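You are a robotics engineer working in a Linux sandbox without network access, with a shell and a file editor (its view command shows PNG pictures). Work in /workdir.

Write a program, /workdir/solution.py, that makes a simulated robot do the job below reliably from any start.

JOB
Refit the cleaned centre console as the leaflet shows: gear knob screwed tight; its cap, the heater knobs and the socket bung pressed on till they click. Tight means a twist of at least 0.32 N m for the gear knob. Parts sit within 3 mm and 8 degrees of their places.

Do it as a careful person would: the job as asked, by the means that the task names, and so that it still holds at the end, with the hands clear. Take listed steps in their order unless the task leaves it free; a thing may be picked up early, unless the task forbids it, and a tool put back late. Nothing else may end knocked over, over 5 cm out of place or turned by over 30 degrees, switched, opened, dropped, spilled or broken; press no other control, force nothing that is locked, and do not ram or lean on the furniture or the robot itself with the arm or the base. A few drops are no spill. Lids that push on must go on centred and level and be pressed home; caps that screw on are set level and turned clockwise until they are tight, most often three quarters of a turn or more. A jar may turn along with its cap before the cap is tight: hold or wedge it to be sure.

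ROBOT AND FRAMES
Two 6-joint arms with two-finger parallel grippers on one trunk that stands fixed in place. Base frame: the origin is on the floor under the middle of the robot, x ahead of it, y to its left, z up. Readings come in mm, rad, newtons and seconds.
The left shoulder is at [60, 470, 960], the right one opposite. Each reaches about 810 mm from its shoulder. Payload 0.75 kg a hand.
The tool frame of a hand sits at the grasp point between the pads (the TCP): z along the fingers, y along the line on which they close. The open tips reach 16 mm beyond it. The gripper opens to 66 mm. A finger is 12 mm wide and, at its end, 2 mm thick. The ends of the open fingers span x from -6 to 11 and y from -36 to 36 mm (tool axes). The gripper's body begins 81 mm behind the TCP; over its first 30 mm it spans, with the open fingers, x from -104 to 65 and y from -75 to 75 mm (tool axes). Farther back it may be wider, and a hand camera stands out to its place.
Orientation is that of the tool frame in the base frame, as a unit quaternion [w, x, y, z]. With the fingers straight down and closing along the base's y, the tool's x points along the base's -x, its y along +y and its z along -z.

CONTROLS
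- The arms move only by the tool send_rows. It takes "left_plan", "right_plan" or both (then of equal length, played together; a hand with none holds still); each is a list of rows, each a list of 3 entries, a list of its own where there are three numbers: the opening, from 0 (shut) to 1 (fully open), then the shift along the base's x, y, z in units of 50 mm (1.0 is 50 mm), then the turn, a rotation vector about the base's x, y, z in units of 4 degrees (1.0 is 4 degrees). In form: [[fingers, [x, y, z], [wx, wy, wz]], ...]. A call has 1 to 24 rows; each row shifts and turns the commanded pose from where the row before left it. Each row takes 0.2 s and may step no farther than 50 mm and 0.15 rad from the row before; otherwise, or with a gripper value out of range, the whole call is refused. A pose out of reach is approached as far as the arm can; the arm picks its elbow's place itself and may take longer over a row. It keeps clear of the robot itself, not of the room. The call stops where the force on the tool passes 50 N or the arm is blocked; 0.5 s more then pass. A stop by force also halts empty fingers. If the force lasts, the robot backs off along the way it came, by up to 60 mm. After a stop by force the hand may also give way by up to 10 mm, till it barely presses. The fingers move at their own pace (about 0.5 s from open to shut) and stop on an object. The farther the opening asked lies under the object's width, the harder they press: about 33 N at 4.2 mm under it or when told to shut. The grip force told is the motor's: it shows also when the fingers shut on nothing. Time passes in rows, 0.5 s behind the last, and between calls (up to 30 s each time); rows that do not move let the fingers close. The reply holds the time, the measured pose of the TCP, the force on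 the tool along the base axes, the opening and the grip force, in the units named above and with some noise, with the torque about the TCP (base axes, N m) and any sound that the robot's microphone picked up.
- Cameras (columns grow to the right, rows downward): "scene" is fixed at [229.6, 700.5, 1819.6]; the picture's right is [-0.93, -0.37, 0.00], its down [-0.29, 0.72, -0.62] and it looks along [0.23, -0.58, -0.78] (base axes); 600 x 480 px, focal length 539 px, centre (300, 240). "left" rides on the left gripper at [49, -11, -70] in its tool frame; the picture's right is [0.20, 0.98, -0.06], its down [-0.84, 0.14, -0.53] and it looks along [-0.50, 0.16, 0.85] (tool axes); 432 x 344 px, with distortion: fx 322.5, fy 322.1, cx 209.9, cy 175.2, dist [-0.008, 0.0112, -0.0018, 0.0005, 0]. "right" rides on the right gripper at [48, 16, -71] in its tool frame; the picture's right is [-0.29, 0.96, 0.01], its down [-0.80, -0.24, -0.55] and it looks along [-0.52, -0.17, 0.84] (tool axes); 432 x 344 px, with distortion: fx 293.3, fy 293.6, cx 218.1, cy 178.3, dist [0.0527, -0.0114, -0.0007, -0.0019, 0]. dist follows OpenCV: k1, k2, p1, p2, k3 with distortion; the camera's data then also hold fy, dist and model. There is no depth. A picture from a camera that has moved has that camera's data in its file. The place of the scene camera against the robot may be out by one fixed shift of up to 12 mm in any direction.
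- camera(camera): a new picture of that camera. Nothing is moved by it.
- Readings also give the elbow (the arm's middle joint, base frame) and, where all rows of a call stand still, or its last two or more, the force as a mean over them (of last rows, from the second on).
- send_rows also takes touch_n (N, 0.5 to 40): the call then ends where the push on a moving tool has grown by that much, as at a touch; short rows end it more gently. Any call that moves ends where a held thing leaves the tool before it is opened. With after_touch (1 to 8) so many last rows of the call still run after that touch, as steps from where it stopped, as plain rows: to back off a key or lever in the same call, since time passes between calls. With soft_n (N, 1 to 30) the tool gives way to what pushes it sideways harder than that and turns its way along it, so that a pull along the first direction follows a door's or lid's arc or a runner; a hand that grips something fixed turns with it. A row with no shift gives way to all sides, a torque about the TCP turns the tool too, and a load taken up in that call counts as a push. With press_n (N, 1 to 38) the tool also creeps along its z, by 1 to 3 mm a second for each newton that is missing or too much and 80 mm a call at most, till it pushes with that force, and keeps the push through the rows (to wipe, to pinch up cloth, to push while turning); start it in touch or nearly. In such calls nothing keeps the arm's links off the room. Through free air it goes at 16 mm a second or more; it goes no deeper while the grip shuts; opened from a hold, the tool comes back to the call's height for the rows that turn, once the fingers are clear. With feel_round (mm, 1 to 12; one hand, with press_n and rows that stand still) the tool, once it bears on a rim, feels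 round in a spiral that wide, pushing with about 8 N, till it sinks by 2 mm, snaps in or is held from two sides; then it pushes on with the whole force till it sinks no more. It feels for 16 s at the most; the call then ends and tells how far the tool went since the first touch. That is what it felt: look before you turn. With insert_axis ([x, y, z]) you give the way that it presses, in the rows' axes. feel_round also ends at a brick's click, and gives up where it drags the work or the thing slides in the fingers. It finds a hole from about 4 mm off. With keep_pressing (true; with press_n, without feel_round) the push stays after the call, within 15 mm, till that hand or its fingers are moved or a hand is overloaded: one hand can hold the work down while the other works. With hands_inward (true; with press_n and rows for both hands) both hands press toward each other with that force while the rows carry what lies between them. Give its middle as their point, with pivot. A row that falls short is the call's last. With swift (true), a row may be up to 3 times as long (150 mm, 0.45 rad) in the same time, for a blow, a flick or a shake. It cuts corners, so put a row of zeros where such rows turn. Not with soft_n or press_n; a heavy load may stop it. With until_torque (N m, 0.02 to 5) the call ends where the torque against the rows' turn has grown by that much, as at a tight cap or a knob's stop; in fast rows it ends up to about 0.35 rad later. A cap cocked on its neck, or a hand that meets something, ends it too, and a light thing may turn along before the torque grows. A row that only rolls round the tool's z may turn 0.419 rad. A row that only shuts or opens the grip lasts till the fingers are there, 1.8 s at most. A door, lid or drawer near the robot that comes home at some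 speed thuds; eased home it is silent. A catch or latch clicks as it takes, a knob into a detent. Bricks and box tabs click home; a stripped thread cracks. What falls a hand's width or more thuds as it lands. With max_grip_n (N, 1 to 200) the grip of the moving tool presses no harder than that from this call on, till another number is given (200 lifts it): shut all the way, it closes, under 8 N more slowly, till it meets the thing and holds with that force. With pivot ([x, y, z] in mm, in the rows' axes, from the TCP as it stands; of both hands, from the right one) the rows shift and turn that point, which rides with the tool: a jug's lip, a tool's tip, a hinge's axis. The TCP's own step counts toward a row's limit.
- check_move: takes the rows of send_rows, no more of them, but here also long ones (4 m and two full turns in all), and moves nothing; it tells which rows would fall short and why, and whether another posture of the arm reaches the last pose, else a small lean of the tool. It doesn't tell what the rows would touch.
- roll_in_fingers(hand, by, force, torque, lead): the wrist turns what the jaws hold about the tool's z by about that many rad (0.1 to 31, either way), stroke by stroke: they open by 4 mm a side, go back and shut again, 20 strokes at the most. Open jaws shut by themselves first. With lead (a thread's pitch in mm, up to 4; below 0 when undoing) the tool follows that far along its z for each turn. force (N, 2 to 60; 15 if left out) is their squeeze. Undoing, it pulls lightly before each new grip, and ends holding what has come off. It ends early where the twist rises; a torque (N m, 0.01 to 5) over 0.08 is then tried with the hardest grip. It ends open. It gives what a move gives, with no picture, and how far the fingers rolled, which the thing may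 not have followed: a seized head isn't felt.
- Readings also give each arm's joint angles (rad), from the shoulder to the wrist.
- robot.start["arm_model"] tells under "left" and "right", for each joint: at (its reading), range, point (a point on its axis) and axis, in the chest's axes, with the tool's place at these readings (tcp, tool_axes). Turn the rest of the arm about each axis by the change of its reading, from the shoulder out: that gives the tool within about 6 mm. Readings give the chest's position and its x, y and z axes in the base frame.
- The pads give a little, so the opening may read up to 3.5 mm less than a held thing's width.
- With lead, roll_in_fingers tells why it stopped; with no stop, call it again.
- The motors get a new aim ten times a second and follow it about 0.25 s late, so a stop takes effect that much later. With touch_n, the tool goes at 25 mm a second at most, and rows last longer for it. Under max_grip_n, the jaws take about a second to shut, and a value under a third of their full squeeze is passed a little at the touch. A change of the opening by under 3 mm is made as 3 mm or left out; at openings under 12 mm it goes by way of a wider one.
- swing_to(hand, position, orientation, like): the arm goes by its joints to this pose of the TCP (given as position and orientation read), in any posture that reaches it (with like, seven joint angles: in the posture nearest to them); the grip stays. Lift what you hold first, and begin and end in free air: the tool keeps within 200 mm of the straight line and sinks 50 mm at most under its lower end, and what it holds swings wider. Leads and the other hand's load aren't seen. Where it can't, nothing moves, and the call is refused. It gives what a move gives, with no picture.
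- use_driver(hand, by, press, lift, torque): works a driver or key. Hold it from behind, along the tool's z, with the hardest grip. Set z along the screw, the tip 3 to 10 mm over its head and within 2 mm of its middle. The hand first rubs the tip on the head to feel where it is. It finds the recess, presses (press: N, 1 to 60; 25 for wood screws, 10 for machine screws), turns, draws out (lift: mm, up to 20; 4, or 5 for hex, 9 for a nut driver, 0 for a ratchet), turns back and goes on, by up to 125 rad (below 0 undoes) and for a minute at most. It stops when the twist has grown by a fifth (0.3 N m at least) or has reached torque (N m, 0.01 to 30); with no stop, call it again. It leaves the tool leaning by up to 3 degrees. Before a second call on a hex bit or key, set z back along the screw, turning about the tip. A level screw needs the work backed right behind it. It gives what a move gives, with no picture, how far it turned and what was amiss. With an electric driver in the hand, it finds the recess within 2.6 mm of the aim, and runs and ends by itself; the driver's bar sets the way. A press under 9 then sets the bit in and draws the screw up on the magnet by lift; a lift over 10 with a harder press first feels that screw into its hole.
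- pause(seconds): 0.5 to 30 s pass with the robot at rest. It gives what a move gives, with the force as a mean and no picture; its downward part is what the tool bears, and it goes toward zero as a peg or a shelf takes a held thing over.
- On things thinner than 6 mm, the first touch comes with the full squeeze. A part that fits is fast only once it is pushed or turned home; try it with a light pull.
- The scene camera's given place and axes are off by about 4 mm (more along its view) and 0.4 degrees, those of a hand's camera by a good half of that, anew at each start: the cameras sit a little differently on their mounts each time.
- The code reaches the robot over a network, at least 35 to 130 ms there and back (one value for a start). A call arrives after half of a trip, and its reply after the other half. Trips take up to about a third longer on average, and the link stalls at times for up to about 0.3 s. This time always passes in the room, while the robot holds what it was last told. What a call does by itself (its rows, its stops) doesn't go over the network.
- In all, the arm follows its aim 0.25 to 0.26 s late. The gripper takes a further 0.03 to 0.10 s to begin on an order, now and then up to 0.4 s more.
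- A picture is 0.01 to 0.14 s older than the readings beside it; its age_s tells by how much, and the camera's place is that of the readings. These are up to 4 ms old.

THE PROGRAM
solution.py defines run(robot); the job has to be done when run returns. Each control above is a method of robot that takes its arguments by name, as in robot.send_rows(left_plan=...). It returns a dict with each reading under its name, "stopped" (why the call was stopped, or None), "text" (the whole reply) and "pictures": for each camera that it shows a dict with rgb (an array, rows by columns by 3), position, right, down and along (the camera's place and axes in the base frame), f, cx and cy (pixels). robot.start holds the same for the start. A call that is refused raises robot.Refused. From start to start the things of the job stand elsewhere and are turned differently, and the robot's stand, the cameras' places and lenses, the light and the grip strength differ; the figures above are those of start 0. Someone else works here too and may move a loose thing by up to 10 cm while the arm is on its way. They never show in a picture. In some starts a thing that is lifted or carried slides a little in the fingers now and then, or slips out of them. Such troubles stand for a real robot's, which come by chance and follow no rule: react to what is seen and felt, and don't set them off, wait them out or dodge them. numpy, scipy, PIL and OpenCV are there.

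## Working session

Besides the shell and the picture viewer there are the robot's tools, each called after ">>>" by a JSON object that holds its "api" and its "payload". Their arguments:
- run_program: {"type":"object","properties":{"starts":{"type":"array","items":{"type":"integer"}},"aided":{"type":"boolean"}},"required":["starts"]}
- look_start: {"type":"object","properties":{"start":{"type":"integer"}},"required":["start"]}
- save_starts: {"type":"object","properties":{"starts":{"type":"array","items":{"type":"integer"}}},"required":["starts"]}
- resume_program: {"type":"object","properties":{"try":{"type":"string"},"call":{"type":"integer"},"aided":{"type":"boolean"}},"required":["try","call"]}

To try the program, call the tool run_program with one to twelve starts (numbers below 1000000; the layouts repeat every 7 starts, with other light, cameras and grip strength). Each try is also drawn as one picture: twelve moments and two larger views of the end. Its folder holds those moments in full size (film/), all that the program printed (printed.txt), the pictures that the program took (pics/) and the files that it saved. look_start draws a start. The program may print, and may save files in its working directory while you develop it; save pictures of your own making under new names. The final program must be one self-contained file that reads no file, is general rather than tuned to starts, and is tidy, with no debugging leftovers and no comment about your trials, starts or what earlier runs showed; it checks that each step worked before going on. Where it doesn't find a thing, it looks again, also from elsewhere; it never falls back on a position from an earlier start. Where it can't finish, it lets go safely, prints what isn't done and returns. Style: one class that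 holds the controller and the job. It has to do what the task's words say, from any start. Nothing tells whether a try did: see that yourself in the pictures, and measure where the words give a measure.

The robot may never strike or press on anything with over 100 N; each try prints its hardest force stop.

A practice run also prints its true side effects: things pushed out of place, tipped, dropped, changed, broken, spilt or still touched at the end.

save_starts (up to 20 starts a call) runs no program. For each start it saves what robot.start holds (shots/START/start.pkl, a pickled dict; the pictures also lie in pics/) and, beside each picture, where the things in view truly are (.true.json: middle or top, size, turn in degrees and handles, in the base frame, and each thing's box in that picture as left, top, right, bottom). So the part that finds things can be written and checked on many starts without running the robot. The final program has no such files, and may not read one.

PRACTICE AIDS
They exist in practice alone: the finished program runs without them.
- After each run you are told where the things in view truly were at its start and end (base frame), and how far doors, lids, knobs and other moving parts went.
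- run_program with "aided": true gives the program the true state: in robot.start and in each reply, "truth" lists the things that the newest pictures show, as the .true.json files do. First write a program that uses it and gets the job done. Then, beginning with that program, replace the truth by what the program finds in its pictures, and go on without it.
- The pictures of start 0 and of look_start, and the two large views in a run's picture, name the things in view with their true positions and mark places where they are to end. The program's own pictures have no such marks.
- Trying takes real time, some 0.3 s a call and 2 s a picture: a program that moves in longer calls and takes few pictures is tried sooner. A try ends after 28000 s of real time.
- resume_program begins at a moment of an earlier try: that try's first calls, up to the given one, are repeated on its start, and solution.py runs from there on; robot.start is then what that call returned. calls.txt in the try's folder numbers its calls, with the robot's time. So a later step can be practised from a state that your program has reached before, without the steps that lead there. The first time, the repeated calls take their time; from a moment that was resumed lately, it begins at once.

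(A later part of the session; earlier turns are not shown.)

```bash
cd /workdir; wc -l src/*; cat src/k_control.py src/l_look.py
```

```text
  117 src/a_math.py
  160 src/b_shapes.py
  257 src/c_vision.py
  141 src/d_things.py
  138 src/e_arm.py
  233 src/k_control.py
  166 src/l_look.py
   76 src/m_plan.py
  216 src/n_survey.py
  295 src/o_work.py
 1799 total
# ---------------------------------------------------------------- the controller and the job

class ConsoleFitter:
    """Drives both arms and refits the console."""

    def __init__(self, robot):
        self.robot = robot
        self.readings = dict(robot.start)
        self.first_estimate = np.array([0.0] * 30 + [0, 0, 0, 0, 1])
        self.estimate, self.doubt = self.first_estimate.copy(), np.diag(FIRST_DOUBT ** 2)
        self.sightings = []
        self.slide = 0.0
        self.sounds = ""
        self.parts = []
        self.fixtures = []
        self.screens = []
        self.ground = np.empty((0, 3))
        self.arms = {}
        for hand in SHOULDERS:
            mount = inverse(self.read_pose(hand)) @ make_view(robot.start["pictures"][hand]).stated
            command = arm_pose(hand, self.angles(hand) - joint_give(self.angles(hand), ARM_WEIGHTS))
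            self.arms[hand] = Record(command=command, heading=np.zeros(6), gap=FULL_GAP, mount=mount, greys=[],
                                     part=None, hold=None, grip=None, origin=None, parked=False)

    # ------------------------------------------------------------ what is known

    @property
    def scale(self):
        return self.estimate[34]

    @property
    def table(self):
        return self.estimate[32] - CONSOLE_HEIGHT * self.scale

    @property
    def clicked(self):
        return self.sounds.rfind("snap") > self.sounds.rfind("pop")

    def bench(self, margin=0):
        return block(np.eye(4), (2000, 2000), self.table + margin)

    def on_console(self, x=0.0, y=0.0, z=0.0):
        return console_pose(self.estimate) @ shift(x * self.scale, y * self.scale, z * self.scale)

    def read_pose(self, hand):
        pose = shift(*self.readings[hand + "_position"])
        pose[:3, :3] = Rotation.from_quat(np.roll(self.readings[hand + "_orientation"], -1)).as_matrix()
        return pose

    def angles(self, hand):
        return arm_angles(hand, self.read_pose(hand))

    def gap(self, hand):
        return self.readings[hand + "_finger_gap"]

    def push(self, hand):
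        return self.readings[hand + "_force"][2]

    def tool(self, hand, angles=None):
        """The tool's true pose, now or at these read angles."""
        return true_pose(hand, self.angles(hand) if angles is None else angles, self.estimate[ARM_ERRORS[hand]])

    def angles_for(self, hand, pose):
        """The angles that are read when the tool truly is at this pose."""
        errors = self.estimate[ARM_ERRORS[hand]]
        return arm_angles(hand, shift(*-errors[6:]) @ pose) - errors[:6]

    def mount(self, hand):
        return as_pose(self.estimate[MOUNT_ERRORS[hand]]) @ self.arms[hand].mount

    def reaches(self, hand, pose):
        angles = self.angles_for(hand, pose)
        return bool(np.all((angles > LOWEST_ANGLES) & (angles < HIGHEST_ANGLES - 0.02)))

    def skin(self, part, pose=None):
        return carry(part.pose if pose is None else pose, part.kind.skin * self.scale)

    def obstacles(self, ignored=()):
        """Blocks for everything that stands on the table."""
        lever = self.on_console(LEVER_X, 0, LEVER_TOP)
        blocks = self.fixtures + [block(self.on_console(), CONSOLE_HALF * self.scale, self.estimate[32], 12),
                                  block(lever, (6, 6), lever[2, 3], 6)]
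        for y in (-SPINDLE_Y, SPINDLE_Y):
            spindle = self.on_console(HEATER_X, y, SPINDLE_TOP)
            blocks.append(block(spindle, (4, 4), spindle[2, 3], 4))
        for part in self.parts:
            if part not in (*ignored, *(arm.part for arm in self.arms.values())) and not part.lost:
                half = part.kind.half * self.scale
                blocks.append(block(part.pose, half, self.skin(part)[:, 2].max(), half[0] * part.kind.round))
        return blocks

    def room(self, pose, balls, blocks):
        """The least distance of balls that ride on the tool from the blocks."""
        return (block_distances(blocks, carry(pose, balls[:, :3])) - balls[:, 3]).min()

    # ------------------------------------------------------------ moving

    def send(self, hand, commands, **options):
        """Takes the commanded pose through these poses; tells whether all rows ran."""
        arm, rows = self.arms[hand], []
        for command in commands:
            rows += rows_between(arm.command, command, arm.gap / FULL_GAP)
            arm.command = command
        arm.parked = False
        for first in range(0, len(rows), 24):
            reply = self.robot.send_rows(**{hand + "_plan": rows[first:first + 24]}, **options)
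            self.readings.update(reply)
            self.sounds += reply.get("heard", "")
            if reply["stopped"]:
                arm.command = self.read_pose(hand)
                return False
        return True

    def follow(self, hand, path, learn=0.7, press=0.0, **options):
        """Goes through joint angles, leading each joint by its sag and its friction; what is missed is made up next time."""
        arm, commands = self.arms[hand], []
        start = last = self.angles(hand)
        for angles in path:
            moves = np.abs(angles - last) > 0.0006
            arm.heading = np.where(moves, np.sign(angles - last), arm.heading)
            last = np.where(moves, angles, last)
            commands.append(arm_pose(hand, angles - joint_give(angles, ARM_WEIGHTS - press * UP) + JOINT_PLAY * arm.heading))
        done = self.send(hand, commands, **options)
        if done:
            reached = self.read_pose(hand)
            meant = arm_pose(hand, self.angles(hand) + learn * (path[-1] - self.angles(hand)) * (last != start))
            missed = as_step(inverse(meant) @ reached)
            arm.command = arm.command @ as_pose(missed / max(1, norm(missed[:3]) / 8, norm(missed[3:]) / 0.04))
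        return done

    def glide(self, hand, goal, pace=10.0, **options):
        """Goes straight to a pose, by so many mm a row."""
        start = self.tool(hand)
        step = as_step(inverse(start) @ goal)
        count = int(max(norm(step[:3]), 200 * norm(step[3:])) / pace) + 1
        return self.follow(hand, [self.angles_for(hand, blend(start, goal, (n + 1) / count)) for n in range(count)], **options)

    def miss(self, hand, goal, way, point=(0, 0, 12)):
        """How far a point that rides on the tool still has to go along a way, and how far it is to the side."""
        offset = carry(self.tool(hand), point) - carry(goal, point)
        return -offset @ way, offset - (offset @ way) * way

    def swung(self, hand, way, aside):
        """The commanded pose moved across a way by the wrist alone, whose joints stick least."""
        x, y, _ = np.linalg.solve(np.column_stack([self.tool(hand)[:3, :2], way]), aside) / HAND
        return self.arms[hand].command @ shift(z=-HAND) @ as_pose([0, 0, 0, -y, x, 0]) @ shift(z=HAND)

    def nudge(self, hand, way, length, aside=(0, 0, 0)):
        return self.send(hand, [shift(*way * length) @ self.swung(hand, way, aside)])

    def stir(self, hand, radius):
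        """Takes the fingertips once round a small level circle."""
        self.send(hand, [self.swung(hand, -UP, point) for point in circle(0, 0, 0, radius, 8)[:, :3]] + [self.arms[hand].command])

    def creep(self, hand, goal, way, point=(0, 0, 12), within=0.8):
        """Goes the last millimetres to a pose in small, corrected steps; tells whether it got there."""
        spare = self.miss(hand, goal, way, point)[0] + 9
        for _ in range(12):
            ahead, aside = self.miss(hand, goal, way, point)
            if spare < 0 or ahead < 1.2 and norm(aside) < within or ahead < -2.5:
                break
            length = np.clip(0.6 * ahead, 1.5, 6) if ahead > 1.2 else 0
            spare -= length
            if not self.nudge(hand, way, length, -0.6 * aside * (norm(aside) > 0.4)):
                return False
        return self.miss(hand, goal, way, point)[0] < 3

    def lean_on(self, hand, rest, force):
        """Presses down with about this force, from a commanded pose at which the tool just touches."""
        return self.send(hand, [arm_pose(hand, arm_angles(hand, rest) + joint_give(self.angles(hand), (0, 0, force)))] * 2)

    def ease(self, hand):
        """Takes the push off, but not so far that the hand would pull."""
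        for _ in range(4):
            if self.push(hand) > 7:
                self.lean_on(hand, self.arms[hand].command, 0.9 * (5 - self.push(hand)))

    def unload(self, hand):
        """Takes the push off till the tool begins to rise."""
        self.ease(hand)
        start = self.tool(hand)[2, 3]
        for _ in range(8):
            if self.tool(hand)[2, 3] > start + 0.4 or not self.nudge(hand, UP, 2):
                break

    def raised(self, hand, pose, height):
        """The pose lifted to a height, and drawn towards the shoulder as far as the arm's reach needs."""
        pose = shift(z=max(height - pose[2, 3], 0)) @ pose
        inward = shift(*3 * unit((SHOULDERS[hand] - pose[:3, 3])[:2]))
        for _ in range(80):
            if self.angles_for(hand, pose)[2] > LOWEST_ANGLES[2] - 0.03:
                break
            pose = inward @ pose
        return pose

    def travel(self, hand, goal):
        """Goes to a pose by the lowest way that keeps well clear of everything."""
        for other, arm in self.arms.items():
            if other != hand and not arm.parked:
                self.park(other)
        return self.hop(hand, goal)

    def hop(self, hand, goal):
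        arm, start = self.arms[hand], self.tool(hand)
        balls = gripper_balls(max(arm.gap, self.gap(hand)))
        if arm.part:
            balls = np.vstack([balls, np.pad(self.skin(arm.part, arm.hold), ((0, 0), (0, 1)))])
        blocks = self.obstacles() + [self.bench()]
        ends = [(pose[:3, 3], self.room(pose, balls, blocks) - 4) for pose in (start, goal)]
        for height in min(start[2, 3], goal[2, 3]) + np.arange(0, 226, 25):
            stops = [self.angles_for(hand, pose) for pose in
                     (start, self.raised(hand, start, height), self.raised(hand, goal, height), goal)]
            path = []
            for first, second in zip(stops, stops[1:]):
                step = as_step(inverse(self.tool(hand, first)) @ self.tool(hand, second))
                count = int(max(norm(step[:3]) / 28, norm(step[3:]) / 0.1) + 1.5)
                path += [first + (second - first) * np.sin(np.pi / 2 * (n + 1) / count) ** 2 for n in range(count)]
            if all(self.room(pose, balls, blocks) > min(25, *(room + 0.15 * norm(pose[:3, 3] - end) for end, room in ends))
                   for pose in (self.tool(hand, angles) for angles in path)):
                break
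        return self.follow(hand, path, learn=0.5)

    def park(self, hand):
        """Takes an arm out of the other's way and out of the scene camera's view."""
        point = SHOULDERS[hand] * [1, 1.2, 1] + [250, 0, 70]
        self.hop(hand, leaning_tool(point, 0, 0))
        self.arms[hand].parked = True

    def set_gap(self, hand, gap, **options):
        arm = self.arms[hand]
        arm.gap = float(np.clip(gap, 0, FULL_GAP))
        self.send(hand, [arm.command] * 3, **options)

    # ------------------------------------------------------------ looking

    def look(self, hand):
        """A picture from a hand's camera, placed in the room, with the fingers masked."""
        view = make_view(self.robot.camera(camera=hand)["pictures"][hand])
        view.hand, view.angles, view.gap = hand, self.angles(hand), self.gap(hand)
        view.pose = self.tool(hand) @ self.mount(hand)
        if self.arms[hand].part:
            self.arms[hand].part.pose = self.tool(hand) @ self.arms[hand].hold
        elif sum(s.hand == hand and s.angles is None for s in self.sightings) < 6:
            self.sight_fingers(view)
        for hull in finger_hulls(view.gap):
            blot(view, view.free, carry(inverse(self.mount(hand)), hull), 4)
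        return view

    def hidden(self, view, parts):
        """The view's mask less these parts."""
        free = view.free.copy()
        for part in parts:
            if not part.lost:
                blot(view, free, carry(inverse(view.pose), self.skin(part)), 4)
        return free

    def learn(self, view, sighting):
        """Takes a sighting into the estimate; while there are few, all are gone through anew."""
        self.sightings.append(sighting)
        if sum(s.hand == view.hand for s in self.sightings) > 12:
            self.estimate, self.doubt = updated(self.estimate, self.doubt, sighting, self.estimate)
        else:
            for _ in range(2):
                about, self.estimate, self.doubt = self.estimate, self.first_estimate, np.diag(FIRST_DOUBT ** 2)
                for earlier in self.sightings:
                    self.estimate, self.doubt = updated(self.estimate, self.doubt, earlier, about)
        view.pose = self.tool(view.hand, view.angles) @ self.mount(view.hand)
        for part in self.parts:
            if part.fitted:
                part.pose = self.on_console(*part.seat)

    def sight_fingers(self, view):
        """Measures where the camera sits from the outline of the fingers."""
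        edges, expected = finger_outline(view.gap), inverse(self.mount(view.hand))
        fit = best_fit(view, lambda eye: edges, [expected], spread(3, 3, 3, 0.3, 0.3, 0.3), 24)
        if fit.support > 0.6:
            noise = np.linalg.inv(fit.info + np.linalg.inv(spread(9, 9, 9, 1, 1, 1))) + spread(0.15, 0.15, 0.3, 0.1, 0.1, 0.1)
            self.learn(view, Record(hand=view.hand, angles=None, mount=self.arms[view.hand].mount, pose=fit.pose,
                                    noise=noise, slide=0))

    def console_edges(self, view):
        """The edges of the console and of the parts fitted so far that should show in a view."""
        expected = inverse(view.pose) @ self.on_console()
        eye = inverse(expected)[:3, 3]
        edges = scaled(console_outline, self.scale)(eye)
        pixels = project(view, carry(expected, edges[:, :3]))
        rows = [edges[usable(view, pixels, self.hidden(view, self.parts)) | ~usable(view, pixels)]]
        for part in self.parts:
            if part.fitted:
                foot = np.array(part.seat) * self.scale
                rows.append(part_outline(part.kind, self.scale, True)(eye - foot) * ([1] * 7 + [0.3]) + np.pad(foot, (0, 5)))
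        return np.vstack(rows)

    def sight_console(self, view):
        """Measures the console in a hand's picture, which calibrates that arm; tells whether it was seen."""
        expected = inverse(view.pose) @ self.on_console()
        sighting = Record(hand=view.hand, angles=view.angles, mount=self.arms[view.hand].mount, pose=expected,
                          scale=self.scale, slide=self.slide + 0.05)
        from_tool = adjoint(inverse(self.mount(view.hand) @ expected))
        flex = from_tool @ spread(0.3, 0.3, 0.3, 0.12, 0.12, 0.12) @ from_tool.T
        jacobian = linearised(sighting, self.estimate)[1]
        doubt = jacobian @ (self.doubt + SLIDING * self.slide ** 2) @ jacobian.T + flex
        outline, free = rigid(self.console_edges(view)), self.hidden(view, [part for part in self.parts if not part.fitted])
        loose = 9 * doubt + spread(3, 3, 3, 1, 1, 1)
        slides = [expected @ shift(x, y) for x, y in itertools.product((0, -3, 3), repeat=2)]
        fit = max((fit_edges(view, outline, pose, loose, expected=expected, free=free) for pose in slides), key=lambda f: f.count)
        pushed = spread(9, 9, 0, 0, 0, 3)
        for share in (1.5, 0.6, 0.2):
            if fit.support < 0.7:
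                poses = [expected] + scatter(expected if share > 1 else fit.pose, share * (doubt + pushed), 100)
                fit = max(fit, best_fit(view, outline, poses, loose + pushed, 70, 8, free), key=lambda f: f.count)
        if fit.support < 0.55 or fit.count < 50:
            return False
        sighting.pose, sighting.noise = fit.pose, np.linalg.inv(fit.info + np.linalg.inv(100 * loose)) + flex
        miss = as_step(inverse(expected) @ fit.pose)
        if miss @ np.linalg.solve(doubt + sighting.noise, miss) > 25:
            sighting.slide += 5.0
        self.slide = 0.0
        self.learn(view, sighting)
        top = project(view, carry(fit.pose, RIM_EDGES[:, :3] * [0.98, 0.93, 0] * self.scale))
        self.arms[view.hand].greys += sample(view.soft, top[usable(view, top, free)][::4]).tolist()
        return True

    def glance(self, hand, point, distance, turn):
        """A look from elsewhere, after which the hand comes back."""
        start = self.tool(hand)
        view = self.look_at(hand, point, distance, turn=turn)
        self.travel(hand, self.raised(hand, start, start[2, 3] + 13))
        self.glide(hand, start)
        return view

    def watch_console(self, view):
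        """Measures the console in a picture or, failing that, from farther off."""
        if self.sight_console(view):
            return
        for x, distance, turn in ((0, 220, 0), (0, 280, 0), (100, 280, 25), (-100, 280, -25)):
            if self.sight_console(self.glance(view.hand, self.on_console(x)[:3, 3], distance, turn)):
                view.pose = self.tool(view.hand, view.angles) @ self.mount(view.hand)
                return
            self.slide += 10
        raise RuntimeError("the console could no longer be seen")

    def grey(self, hand):
        """The console's colour as a hand's camera shows it."""
        return np.median(self.arms[hand].greys, axis=0)

    def colour(self, view, kind, pose):
        """The colour of a part's top (pose: in the camera's frame), with the console's grey as one."""
        pixels = project(view, carry(pose, kind.face * self.scale))
        shown = usable(view, pixels)
        return np.median(sample(view.rgb, pixels[shown | ~shown.any()]), axis=0) / self.grey(view.hand)

    def looks_like(self, part, colour):
        """Whether a colour suits a part."""
        if part.kind is not SWITCH:
            return {DARK: colour.mean() < 0.95, LIGHT: colour.mean() > 0.8}.get(part.kind.shade, True)
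        if part.colour is None:
            return colour.max() > 0.7
        known = np.array([other.colour for other in self.parts if other.kind is SWITCH and other.colour is not None])
        return colour.max() > 0.7 and abs(tint(colour) - tint(part.colour)) < abs(tint(colour) - tint(known)).min() + 0.2

    def overlap(self, thing, other):
        return norm(thing.pose[:2, 3] - other.pose[:2, 3]) < 0.8 * self.scale * (thing.kind.half.min() + other.kind.half.min())

    def clashes(self, part, pose):
        """Whether another loose part is known to stand there."""
        return any(self.overlap(Record(kind=part.kind, pose=pose), other)
                   for other in self.parts if other is not part and not other.lost and not other.fitted)

    def measure(self, view, part, doubt, radius):
        """Fits a part near where it is thought to be; tells whether it is there."""
        outline, doubt = part_outline(part.kind, self.scale), doubt_of(part.kind, doubt)
        fit = max((best_fit(view, outline, [inverse(view.pose) @ part.pose @ turn], doubt, radius, 3) for turn in part.kind.lookalikes),
                  key=lambda fit: fit.support)
        if fit.support < 0.5 or fit.seen < 0.35 or self.clashes(part, view.pose @ fit.pose):
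            return False
        if not self.looks_like(part, self.colour(view, part.kind, fit.pose)):
            return False
        part.pose = view.pose @ fit.pose
        return True

    def holds(self, hand):
        return abs(self.gap(hand) - self.arms[hand].grip.held) < 8

    def check_hold(self, hand):
        """Measures how the part sits in the fingers; gives the picture, or nothing if the part is gone."""
        arm, view = self.arms[hand], self.look(hand)
        kind, expected = arm.part.kind, inverse(self.mount(hand)) @ arm.hold
        outline, turn = part_outline(kind, self.scale), adjoint(inverse(arm.hold) @ inverse(arm.grip.pose) @ arm.grip.contact)
        fit = fit_edges(view, outline, expected, doubt_of(kind, turn @ spread(0.5, 0.4, 0.6, 0.5, 0.8, 0.6) @ turn.T))
        slid = best_fit(view, outline, [expected], doubt_of(kind, turn @ spread(3, 0.6, 5, 1, 8, 2) @ turn.T), 30)
        if slid.support > fit.support + 0.1:
            fit = slid
        if fit.support < 0.35 or not self.holds(hand):
            return None
        arm.hold = self.mount(hand) @ fit.pose
        arm.part.pose = self.tool(hand) @ arm.hold
        return view
```

```bash
cd /workdir; cat src/m_plan.py
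```

```text
    # ------------------------------------------------------------ choosing grips

    def grip(self, kind, heading, lean):
        """A way to hold a part: where the fingers bear on it and the tool's pose, in the part's frame, and their gaps."""
        width = kind.widths[round(heading / (90 * DEG) + 1) % len(kind.widths)] * self.scale
        held, loose, firm = (width - 16, width - 30, width + 4) if kind.hollow else (width - 1, min(width + 13, FULL_GAP), 0)
        rise = kind.bite if kind.hollow else 5 * np.sin(lean) + kind.bite * np.cos(lean)
        contact = turn_z(heading) @ shift(z=kind.tips * self.scale + rise)
        return Record(contact=contact, pose=contact @ leaning_tool((0, 0, 0), 0, lean) @ shift(-3, 0, kind.bite - 16),
                      held=held, loose=loose, firm=firm, heading=heading, lean=lean)

    def strain(self, hand, poses, balls, blocks):
        """How awkward some poses of the tool are; infinite if one is out of reach or in something's way."""
        angles = []
        for pose in poses:
            angles.append(self.angles_for(hand, pose))
            if np.any(angles[-1] < LOWEST_ANGLES) or np.any(angles[-1] > HIGHEST_ANGLES):
                return np.inf
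        room = min(self.room(pose, balls, blocks) for pose in poses)
        if room < 0:
            return np.inf
        _, shoulder, elbow, twist, pitch, roll = min(angles, key=lambda a: a[2])
        return (6 * np.exp(-room / 3) + 4 * np.exp((shoulder - HIGHEST_ANGLES[1]) / 0.015)
                + 2 * np.exp((LOWEST_ANGLES[2] - elbow) / 0.12) + 3 * np.exp(-pitch / 0.25) + 0.2 * twist ** 2 + 0.1 * roll ** 2)

    def plan(self, part, start, end, entry=0.0, limit=np.inf):
        """The easiest way, cheaper than a limit, for one hand to bring a part from one pose to another; a round part may be turned."""
        kind, blocks = part.kind, self.obstacles([part]) + [self.bench()]
        count = 24 if len(kind.widths) == 1 else 4
        barred = np.where(kind.round | np.eye(count, dtype=bool), 0, np.inf)
        best = Record(cost=limit, hand=None)
        for lean, hand in itertools.product(LEANS, self.arms):
            toll = 4 * lean ** 2 + 12 * lean ** 4 * (entry > 0 and kind.fit == "click")
            distance = max(norm((pose[:3, 3] - SHOULDERS[hand])[:2]) for pose in (start, end))
            if toll > best.cost or distance > UPPER_ARM + FOREARM + 220 * np.sin(lean) + 20:
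                continue
            radial = (bearing(hand, start[:3, 3]) - yaw_of(start)) * (count > 4)
            grips = [self.grip(kind, radial + 2 * np.pi * n / count, lean) for n in range(count)]
            taking, leaving = np.zeros((2, count))
            for n, grip in enumerate(grips):
                balls, first, last = gripper_balls(grip.loose), start @ grip.pose, end @ grip.pose
                taking[n] = self.strain(hand, [shift(z=4) @ first, first @ shift(z=-15), first @ shift(z=-30)], balls, blocks)
                leaving[n] = self.strain(hand, [shift(z=4) @ last, shift(z=entry + 12) @ last, last @ shift(z=-30)], balls, blocks)
            costs = toll + taking[:, None] + leaving + barred
            take, leave = np.unravel_index(costs.argmin(), costs.shape)
            if costs.min() < best.cost:
                best = Record(cost=costs.min(), hand=hand, grip=grips[take], entry=entry,
                              end=end @ turn_z(grips[leave].heading - grips[take].heading))
        return best

    def resting_spots(self, part):
        """Free spots of the bench, well apart, that are nearest to both hands."""
        spots = grid((450, 0, self.table), (250, 300), 10)
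        spots = spots[block_distances(self.obstacles([part]), spots + UP) > norm(part.kind.half) * self.scale + 20]
        spots = spots[depth_inside(self.ground, spots) > norm(part.kind.half) * self.scale + 10]
        chosen = []
        for spot in sorted(spots, key=lambda spot: max(norm(spot - shoulder) for shoulder in SHOULDERS.values())):
            if all(norm(spot - other) > 35 for other in chosen):
                chosen.append(spot)
        return chosen[:6]

    def route(self, part):
        """A part's next move: to its seat, or to a spot where it can be taken anew, mostly by the other hand."""
        seat = self.on_console(*part.seat[:2], THREAD_START if part.kind.fit == "screw" else part.seat[2])
        entry = part.kind.entry * self.scale
        best = self.plan(part, part.pose, seat, entry)
        limit = best.cost - 2.5
        turns = [0] if part.kind.round else range(-60, 61, 20)
        for spot, turn in itertools.product(self.resting_spots(part) if limit > 1 else [], turns):
            rest = shift(*spot) @ turn_z(yaw_of(seat) + turn * DEG)
            second = self.plan(part, rest, seat, entry, limit)
            first = self.plan(part, part.pose, rest, 0, limit - second.cost) if second.hand else second
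            if first.hand:
                best, limit = first, first.cost + second.cost
        return best
```

```bash
cd /workdir; cat src/o_work.py
```

```text
    # ------------------------------------------------------------ handling parts

    def standoff(self, hand, pose):
        """A pose behind a grip, with room for the open fingers, from which the camera sees the part well."""
        back, balls, blocks = pose @ shift(12, 0, -48), gripper_balls(FULL_GAP), self.obstacles()
        back = back @ turn_y(max(0.25 - self.angles_for(hand, back)[4], 0) / 2)
        poses = [self.raised(hand, back, back[2, 3] + lift) for lift in (0, 10, 20, 40, 70)]
        return next((pose for pose in poses if self.room(pose, balls, blocks) > 12), poses[-1])

    def take(self, hand, part, grip):
        """Goes in from the standoff and grips a part; tells whether it got there."""
        self.arms[hand].gap, goal = grip.loose, part.pose @ grip.pose
        if self.glide(hand, goal @ shift(z=-20 - part.kind.bite)) and self.creep(hand, goal, goal[:3, 2]):
            self.close_on(hand, part, grip)
            return True
        self.let_go(hand)
        return False

    def pick(self, part, move):
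        """Takes a part and lifts it; tells whether it is in the hand."""
        hand, planned = move.hand, part.pose
        self.arms[hand].gap = FULL_GAP
        if not self.travel(hand, self.standoff(hand, part.pose @ move.grip.pose)):
            return False
        part.lost = not self.measure(self.look(hand), part, spread(8, 8, 1, 0.4, 0.4, 6), 40)
        moved = norm(as_step(inverse(planned) @ part.pose) * [1, 1, 1, 60, 60, 60]) > 12
        if part.lost or moved or not self.take(hand, part, move.grip):
            return False
        start = self.arms[hand].origin
        if self.glide(hand, self.raised(hand, start, start[2, 3] + 20)) and self.check_hold(hand):
            return True
        self.glide(hand, start)
        self.let_go(hand)
        return False

    def close_on(self, hand, part, grip):
        """Shuts the fingers, which centre the part and set it square between them."""
        arm = self.arms[hand]
        self.set_gap(hand, grip.firm)
        contact = inverse(grip.pose) @ grip.contact
        off = as_step(inverse(self.tool(hand) @ contact) @ part.pose @ grip.contact) * [1, 0, 1, 0, 1, len(part.kind.widths) == 1]
        arm.part, arm.grip, arm.origin = part, grip, self.tool(hand)
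        arm.hold = contact @ as_pose(off) @ inverse(grip.contact)

    def let_go(self, hand):
        """Stops pushing, frees the part and draws the fingers back."""
        arm = self.arms[hand]
        self.ease(hand)
        pose = self.tool(hand)
        if arm.part:
            arm.part.pose = pose @ arm.hold
            self.set_gap(hand, arm.grip.loose if arm.part.kind.hollow else max(arm.grip.loose, self.gap(hand) + 10))
            arm.part = None
        self.glide(hand, pose @ shift(z=-40))
        arm.gap = FULL_GAP
        self.glide(hand, self.standoff(hand, pose), pace=5)

    def sink(self, hand, goal, point, entry):
        """Lowers the tool, slowly at the entry and at the end, till it is there or held up; gives the height that is left."""
        left, aside = self.miss(hand, goal, -UP, point)
        stalled = 0
        while left > -1 and stalled < 6 and self.push(hand) < 11:
            length = 8 if 10 < left < entry - 6 else 3.5
            if not self.nudge(hand, -UP, length, -0.5 * aside * (norm(aside) > (0.5 if left > entry - 2 else 1.5))):
                break
            before, (left, aside) = left, self.miss(hand, goal, -UP, point)
            stalled = stalled + length if before - left < 0.25 * length else 0
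        return left

    def insert(self, hand, goal, entry):
        """Brings the held part down into its seat, stirring it where it catches; gives the height that is left."""
        foot = self.arms[hand].hold[:3, 3]
        self.creep(hand, shift(z=entry + 2.5) @ goal, -UP, foot)
        left = self.sink(hand, goal, foot, entry)
        for radius in (1.5, 2.5, 3.5, 4.5):
            if left < 2.2 or not entry:
                break
            self.stir(hand, radius)
            before, left = left, self.miss(hand, goal, -UP, foot)[0]
            if before - left > 1.5:
                left = self.sink(hand, goal, foot, left + 4)
        return left

    def press_home(self, hand, depth):
        """Presses down harder and harder, following the part, till it clicks or has gone this far."""
        rest, start = self.arms[hand].command, self.tool(hand)[2, 3]
        force = sunk = 0
        while sunk < depth and not self.clicked:
            if max(force, self.push(hand)) > HARDEST_PRESS:
                self.stir(hand, 2.5)
                return
            if not self.lean_on(hand, shift(z=-sunk) @ rest, force):
                return
            before, sunk = sunk, start - self.tool(hand)[2, 3]
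            force += 4 * (sunk - before < 2)

    def press_again(self, hand, part, grip, proud):
        """Presses on the middle of a part with the shut fingers; an open one is gripped for it instead."""
        if part.kind.open:
            if not self.take(hand, part, grip):
                return
        else:
            top, corner = carry(part.pose, part.kind.height * self.scale * UP), np.array([8 if grip.lean else 3, 0, 16])
            goal = leaning_tool(top, bearing(hand, top), grip.lean) @ shift(*-corner)
            self.set_gap(hand, 0)
            self.travel(hand, self.raised(hand, goal, goal[2, 3] + 15))
            self.creep(hand, shift(z=3) @ goal, -UP, corner)
            self.sink(hand, shift(z=-proud - 3) @ goal, corner, 0)
        self.press_home(hand, proud + 5)
        self.let_go(hand)

    def confirm(self, view, kind, pose):
        """The best fit of a part on the console that stays close to a pose."""
        outline, doubt = part_outline(kind, self.scale, True), doubt_of(kind, spread(1, 1, 1.2, 1, 1, 2))
        pose = inverse(view.pose) @ pose
        return max(fit_edges(view, outline, pose, doubt, (3, 2, 2)), fit_edges(view, outline, pose, doubt),
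                   best_fit(view, outline, [pose], doubt, 8, reaches=(3, 2)), key=lambda fit: fit.support)

    def inspect(self, hand, part):
        """Looks where a part that was let go has come to rest; gives its height over its seat, if it is square to that."""
        view, kind = self.look(hand), part.kind
        self.watch_console(view)
        seat = self.on_console(*part.seat)
        seat = seat @ turn_z(yaw_of(inverse(seat) @ part.pose) * kind.round)
        poses = [inverse(view.pose) @ part.pose @ as_pose([0, 0, 0, x, y, 0]) for x in (0, -0.2, 0.2) for y in (0, -0.2, 0.2)]
        other = best_fit(view, part_outline(kind, self.scale, True), poses, doubt_of(kind, spread(3, 3, 5, 8, 8, 6)), 40, 4)
        home = self.confirm(view, kind, seat)
        lead = other.support - home.support
        if 0.03 < lead < 0.2 and np.abs(self.skin(part, other.pose) - self.skin(part, home.pose)).max() > 2:
            second = self.glance(hand, carry(seat, kind.sunk * UP), 170, 20)
            self.sight_console(second)
            lead += self.confirm(second, kind, view.pose @ other.pose).support - self.confirm(second, kind, seat).support
        fit = other if lead > 0.08 else home
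        part.pose, part.lost = view.pose @ fit.pose, fit.support < 0.5
        off = as_step(inverse(seat) @ part.pose)
        return off[2] if not part.lost and norm(off[:2]) < 3.5 and norm(off[3:]) < 7 * DEG else np.inf

    def see_home(self, hand, part, grip):
        """Checks a part that was let go on its seat, and presses it down if it stands proud; tells whether it is home."""
        for presses in range(3):
            proud = self.inspect(hand, part)
            if self.clicked and proud < 5 or part.kind.fit != "click" and proud < 2:
                return True
            if proud > part.kind.entry + 3 * (not part.kind.open) or presses == 2:
                return False
            self.press_again(hand, part, grip, proud)

    def put(self, part, move):
        """Takes the held part to the end of its move and leaves it there; tells whether it is fitted."""
        hand, arm = move.hand, self.arms[move.hand]
        relative = inverse(self.on_console()) @ move.end

        def above(height):
            return shift(z=height) @ self.on_console() @ relative @ inverse(arm.hold)

        self.sounds, entry, tight = "", move.entry, part.kind.hollow or part.kind.fit != "loose"
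        self.travel(hand, self.raised(hand, above(entry + 25), 0))
        for _ in range(3):
            view = self.holds(hand) and self.glide(hand, above(entry + 12)) and self.check_hold(hand)
            if not view:
                self.let_go(hand)
                part.lost = True
                return False
            if entry == move.entry > 0:
                self.watch_console(view)
            left = self.insert(hand, above(0), entry)
            if left < max(3.2, tight * (entry - 2)) or not entry:
                break
            entry = min(entry, max(left + 2, part.kind.sunk * self.scale))
        if not move.entry:
            self.unload(hand)
            self.let_go(hand)
            part.pose = move.end
            return False
        if part.kind.fit == "screw":
            return self.screw(hand, part)
        if left < move.entry - 2 and (part.kind.fit == "click" or left > 1.5):
            self.press_home(hand, left + (6 if part.kind.fit == "click" else 3))
        self.let_go(hand)
        return self.see_home(hand, part, move.grip)

    # ------------------------------------------------------------ screwing

    def orbit(self, hand, pose, axis, direction):
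        """Poses of the tool round an upright axis, 5 degrees apart, for as far as the arm goes with ease."""
        balls, blocks, poses = gripper_balls(FULL_GAP), self.fixtures, [pose]
        step = shift(*axis) @ turn_z(direction * 5 * DEG) @ shift(*-axis)
        limit = min(self.strain(hand, poses, balls, blocks), 3) + 0.6
        while len(poses) < 25 and self.strain(hand, [step @ poses[-1]], balls, blocks) < limit:
            poses.append(step @ poses[-1])
        return poses

    def stroke(self, hand, knob, torques):
        """Turns the held knob clockwise as far as the arm goes, noting the torques; tells whether it will go no farther.

        Once it resists, the steps are small and the hand bears down, which keeps the console from turning along.
        """
        arm, done = self.arms[hand], False
        waist = arm.grip.contact[:3, 3]
        axis = carry(self.tool(hand) @ arm.hold, waist)
        level = upright(self.tool(hand) @ arm.hold @ shift(*waist)) @ shift(*-waist)
        path = [self.angles_for(hand, pose) for pose in self.orbit(hand, level @ inverse(arm.hold), axis, -1)[1:]]
        while path and not done:
            count, press = (1, 20) if torques[-1] > SNUG else (3, 7)
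            if not self.follow(hand, path[:count], learn=0, press=press):
                break
            torques.append(self.readings[hand + "_ft_torque"][2])
            path, done = path[count:], torques[-1] > AMPLE or min(torques[-6:]) > SNUG
        knob.pose = shift(*carry(self.tool(hand) @ arm.hold, waist) - waist)
        return done

    def regrip(self, hand, knob, middle):
        """Opens, swings back round the knob from a middle grip and takes it again; tells whether it is held."""
        self.glide(hand, self.tool(hand), learn=0)
        self.set_gap(hand, FULL_GAP)
        self.arms[hand].part = None
        axis, pose = knob.pose[:3, 3], knob.pose @ middle.pose
        path = self.orbit(hand, pose, axis, -1)[12::-1] + self.orbit(hand, pose, axis, 1)[1:13]
        first = np.argmin([norm(as_step(inverse(self.tool(hand)) @ pose)[3:]) for pose in path])
        self.follow(hand, [self.angles_for(hand, pose) for pose in path[first:][-24:]], learn=0.4)
        self.measure(self.look(hand), knob, spread(2.5, 2.5, 2, 0.4, 0.4, 0), 14)
        knob.pose = shift(*knob.pose[:3, 3])
        grip = self.grip(knob.kind, middle.heading + yaw_of(path[-1] @ inverse(pose)), middle.lean)
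        self.creep(hand, knob.pose @ grip.pose, -UP, (3, 0, 3), within=1.2)
        self.close_on(hand, knob, grip)
        return self.holds(hand)

    def screw(self, hand, knob):
        """Turns the held gear knob, stroke by stroke; tells whether it ended tight and down on the collar."""
        axis = self.on_console(LEVER_X)[:3, 3]
        grips = [self.grip(knob.kind, bearing(hand, axis), lean * DEG) for lean in range(0, 45, 4)]
        middle = max(grips, key=lambda grip: min(len(self.orbit(hand, shift(*knob.pose[:3, 3]) @ grip.pose, axis, 1)), 10))
        torques = [0.0]
        for _ in range(90):
            if self.stroke(hand, knob, torques) or not self.regrip(hand, knob, middle):
                break
        drift = (knob.pose[:3, 3] - axis)[:2]
        self.estimate[30:32] += drift
        self.slide += 1 + norm(drift) / 2
        self.let_go(hand)
        proud = self.inspect(hand, knob)
        if proud < 3 and max(torques[-6:]) > TIGHT or proud > 9:
            return proud < 3
        raise RuntimeError("the gear knob would not screw down tight")

    # ------------------------------------------------------------ the job

    def make_room(self, part):
        """Sets the loose part that stands next to this one down elsewhere."""
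        others = [other for other in self.parts if other is not part and not other.fitted and not other.lost]
        for other in sorted(others, key=lambda other: norm((other.pose - part.pose)[:3, 3])):
            for spot in self.resting_spots(other) if norm((other.pose - part.pose)[:3, 3]) < 120 else []:
                move = self.plan(other, other.pose, shift(*spot) @ turn_z(yaw_of(other.pose)))
                if move.hand and norm(spot - part.pose[:3, 3]) > 120:
                    return self.pick(other, move) and self.put(other, move)
        raise RuntimeError(f"no hand can take the {part.name} where it lies")

    def fit_part(self, part):
        """Brings a part to its seat, with a few more tries where something goes wrong."""
        for _ in range(9):
            if part.lost:
                self.search(part)
            move = self.route(part)
            if not move.hand:
                self.make_room(part)
            elif self.pick(part, move) and self.put(part, move):
                part.fitted = True
                return
        raise RuntimeError(f"the {part.name} would not go home")

    def withdraw(self, hand):
        """Puts back what a hand still holds and takes the arm out of the way."""
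        arm = self.arms[hand]
        if arm.part:
            self.hop(hand, self.raised(hand, arm.origin, arm.origin[2, 3] + 15))
            self.insert(hand, arm.origin, 0)
            self.let_go(hand)
        self.park(hand)

    def refit(self):
        """Does the leaflet's steps in their order, as far as they can be done."""
        try:
            self.survey()
            for part in self.parts:
                self.fit_part(part)
        except (RuntimeError, self.robot.Refused) as reason:
            left = [part.name for part in self.parts if not part.fitted] or ["all parts"]
            print(f"Stopped because {reason}. Not fitted: {', '.join(left)}.")
        for hand in self.arms:
            self.withdraw(hand)


def run(robot):
    ConsoleFitter(robot).refit()
```

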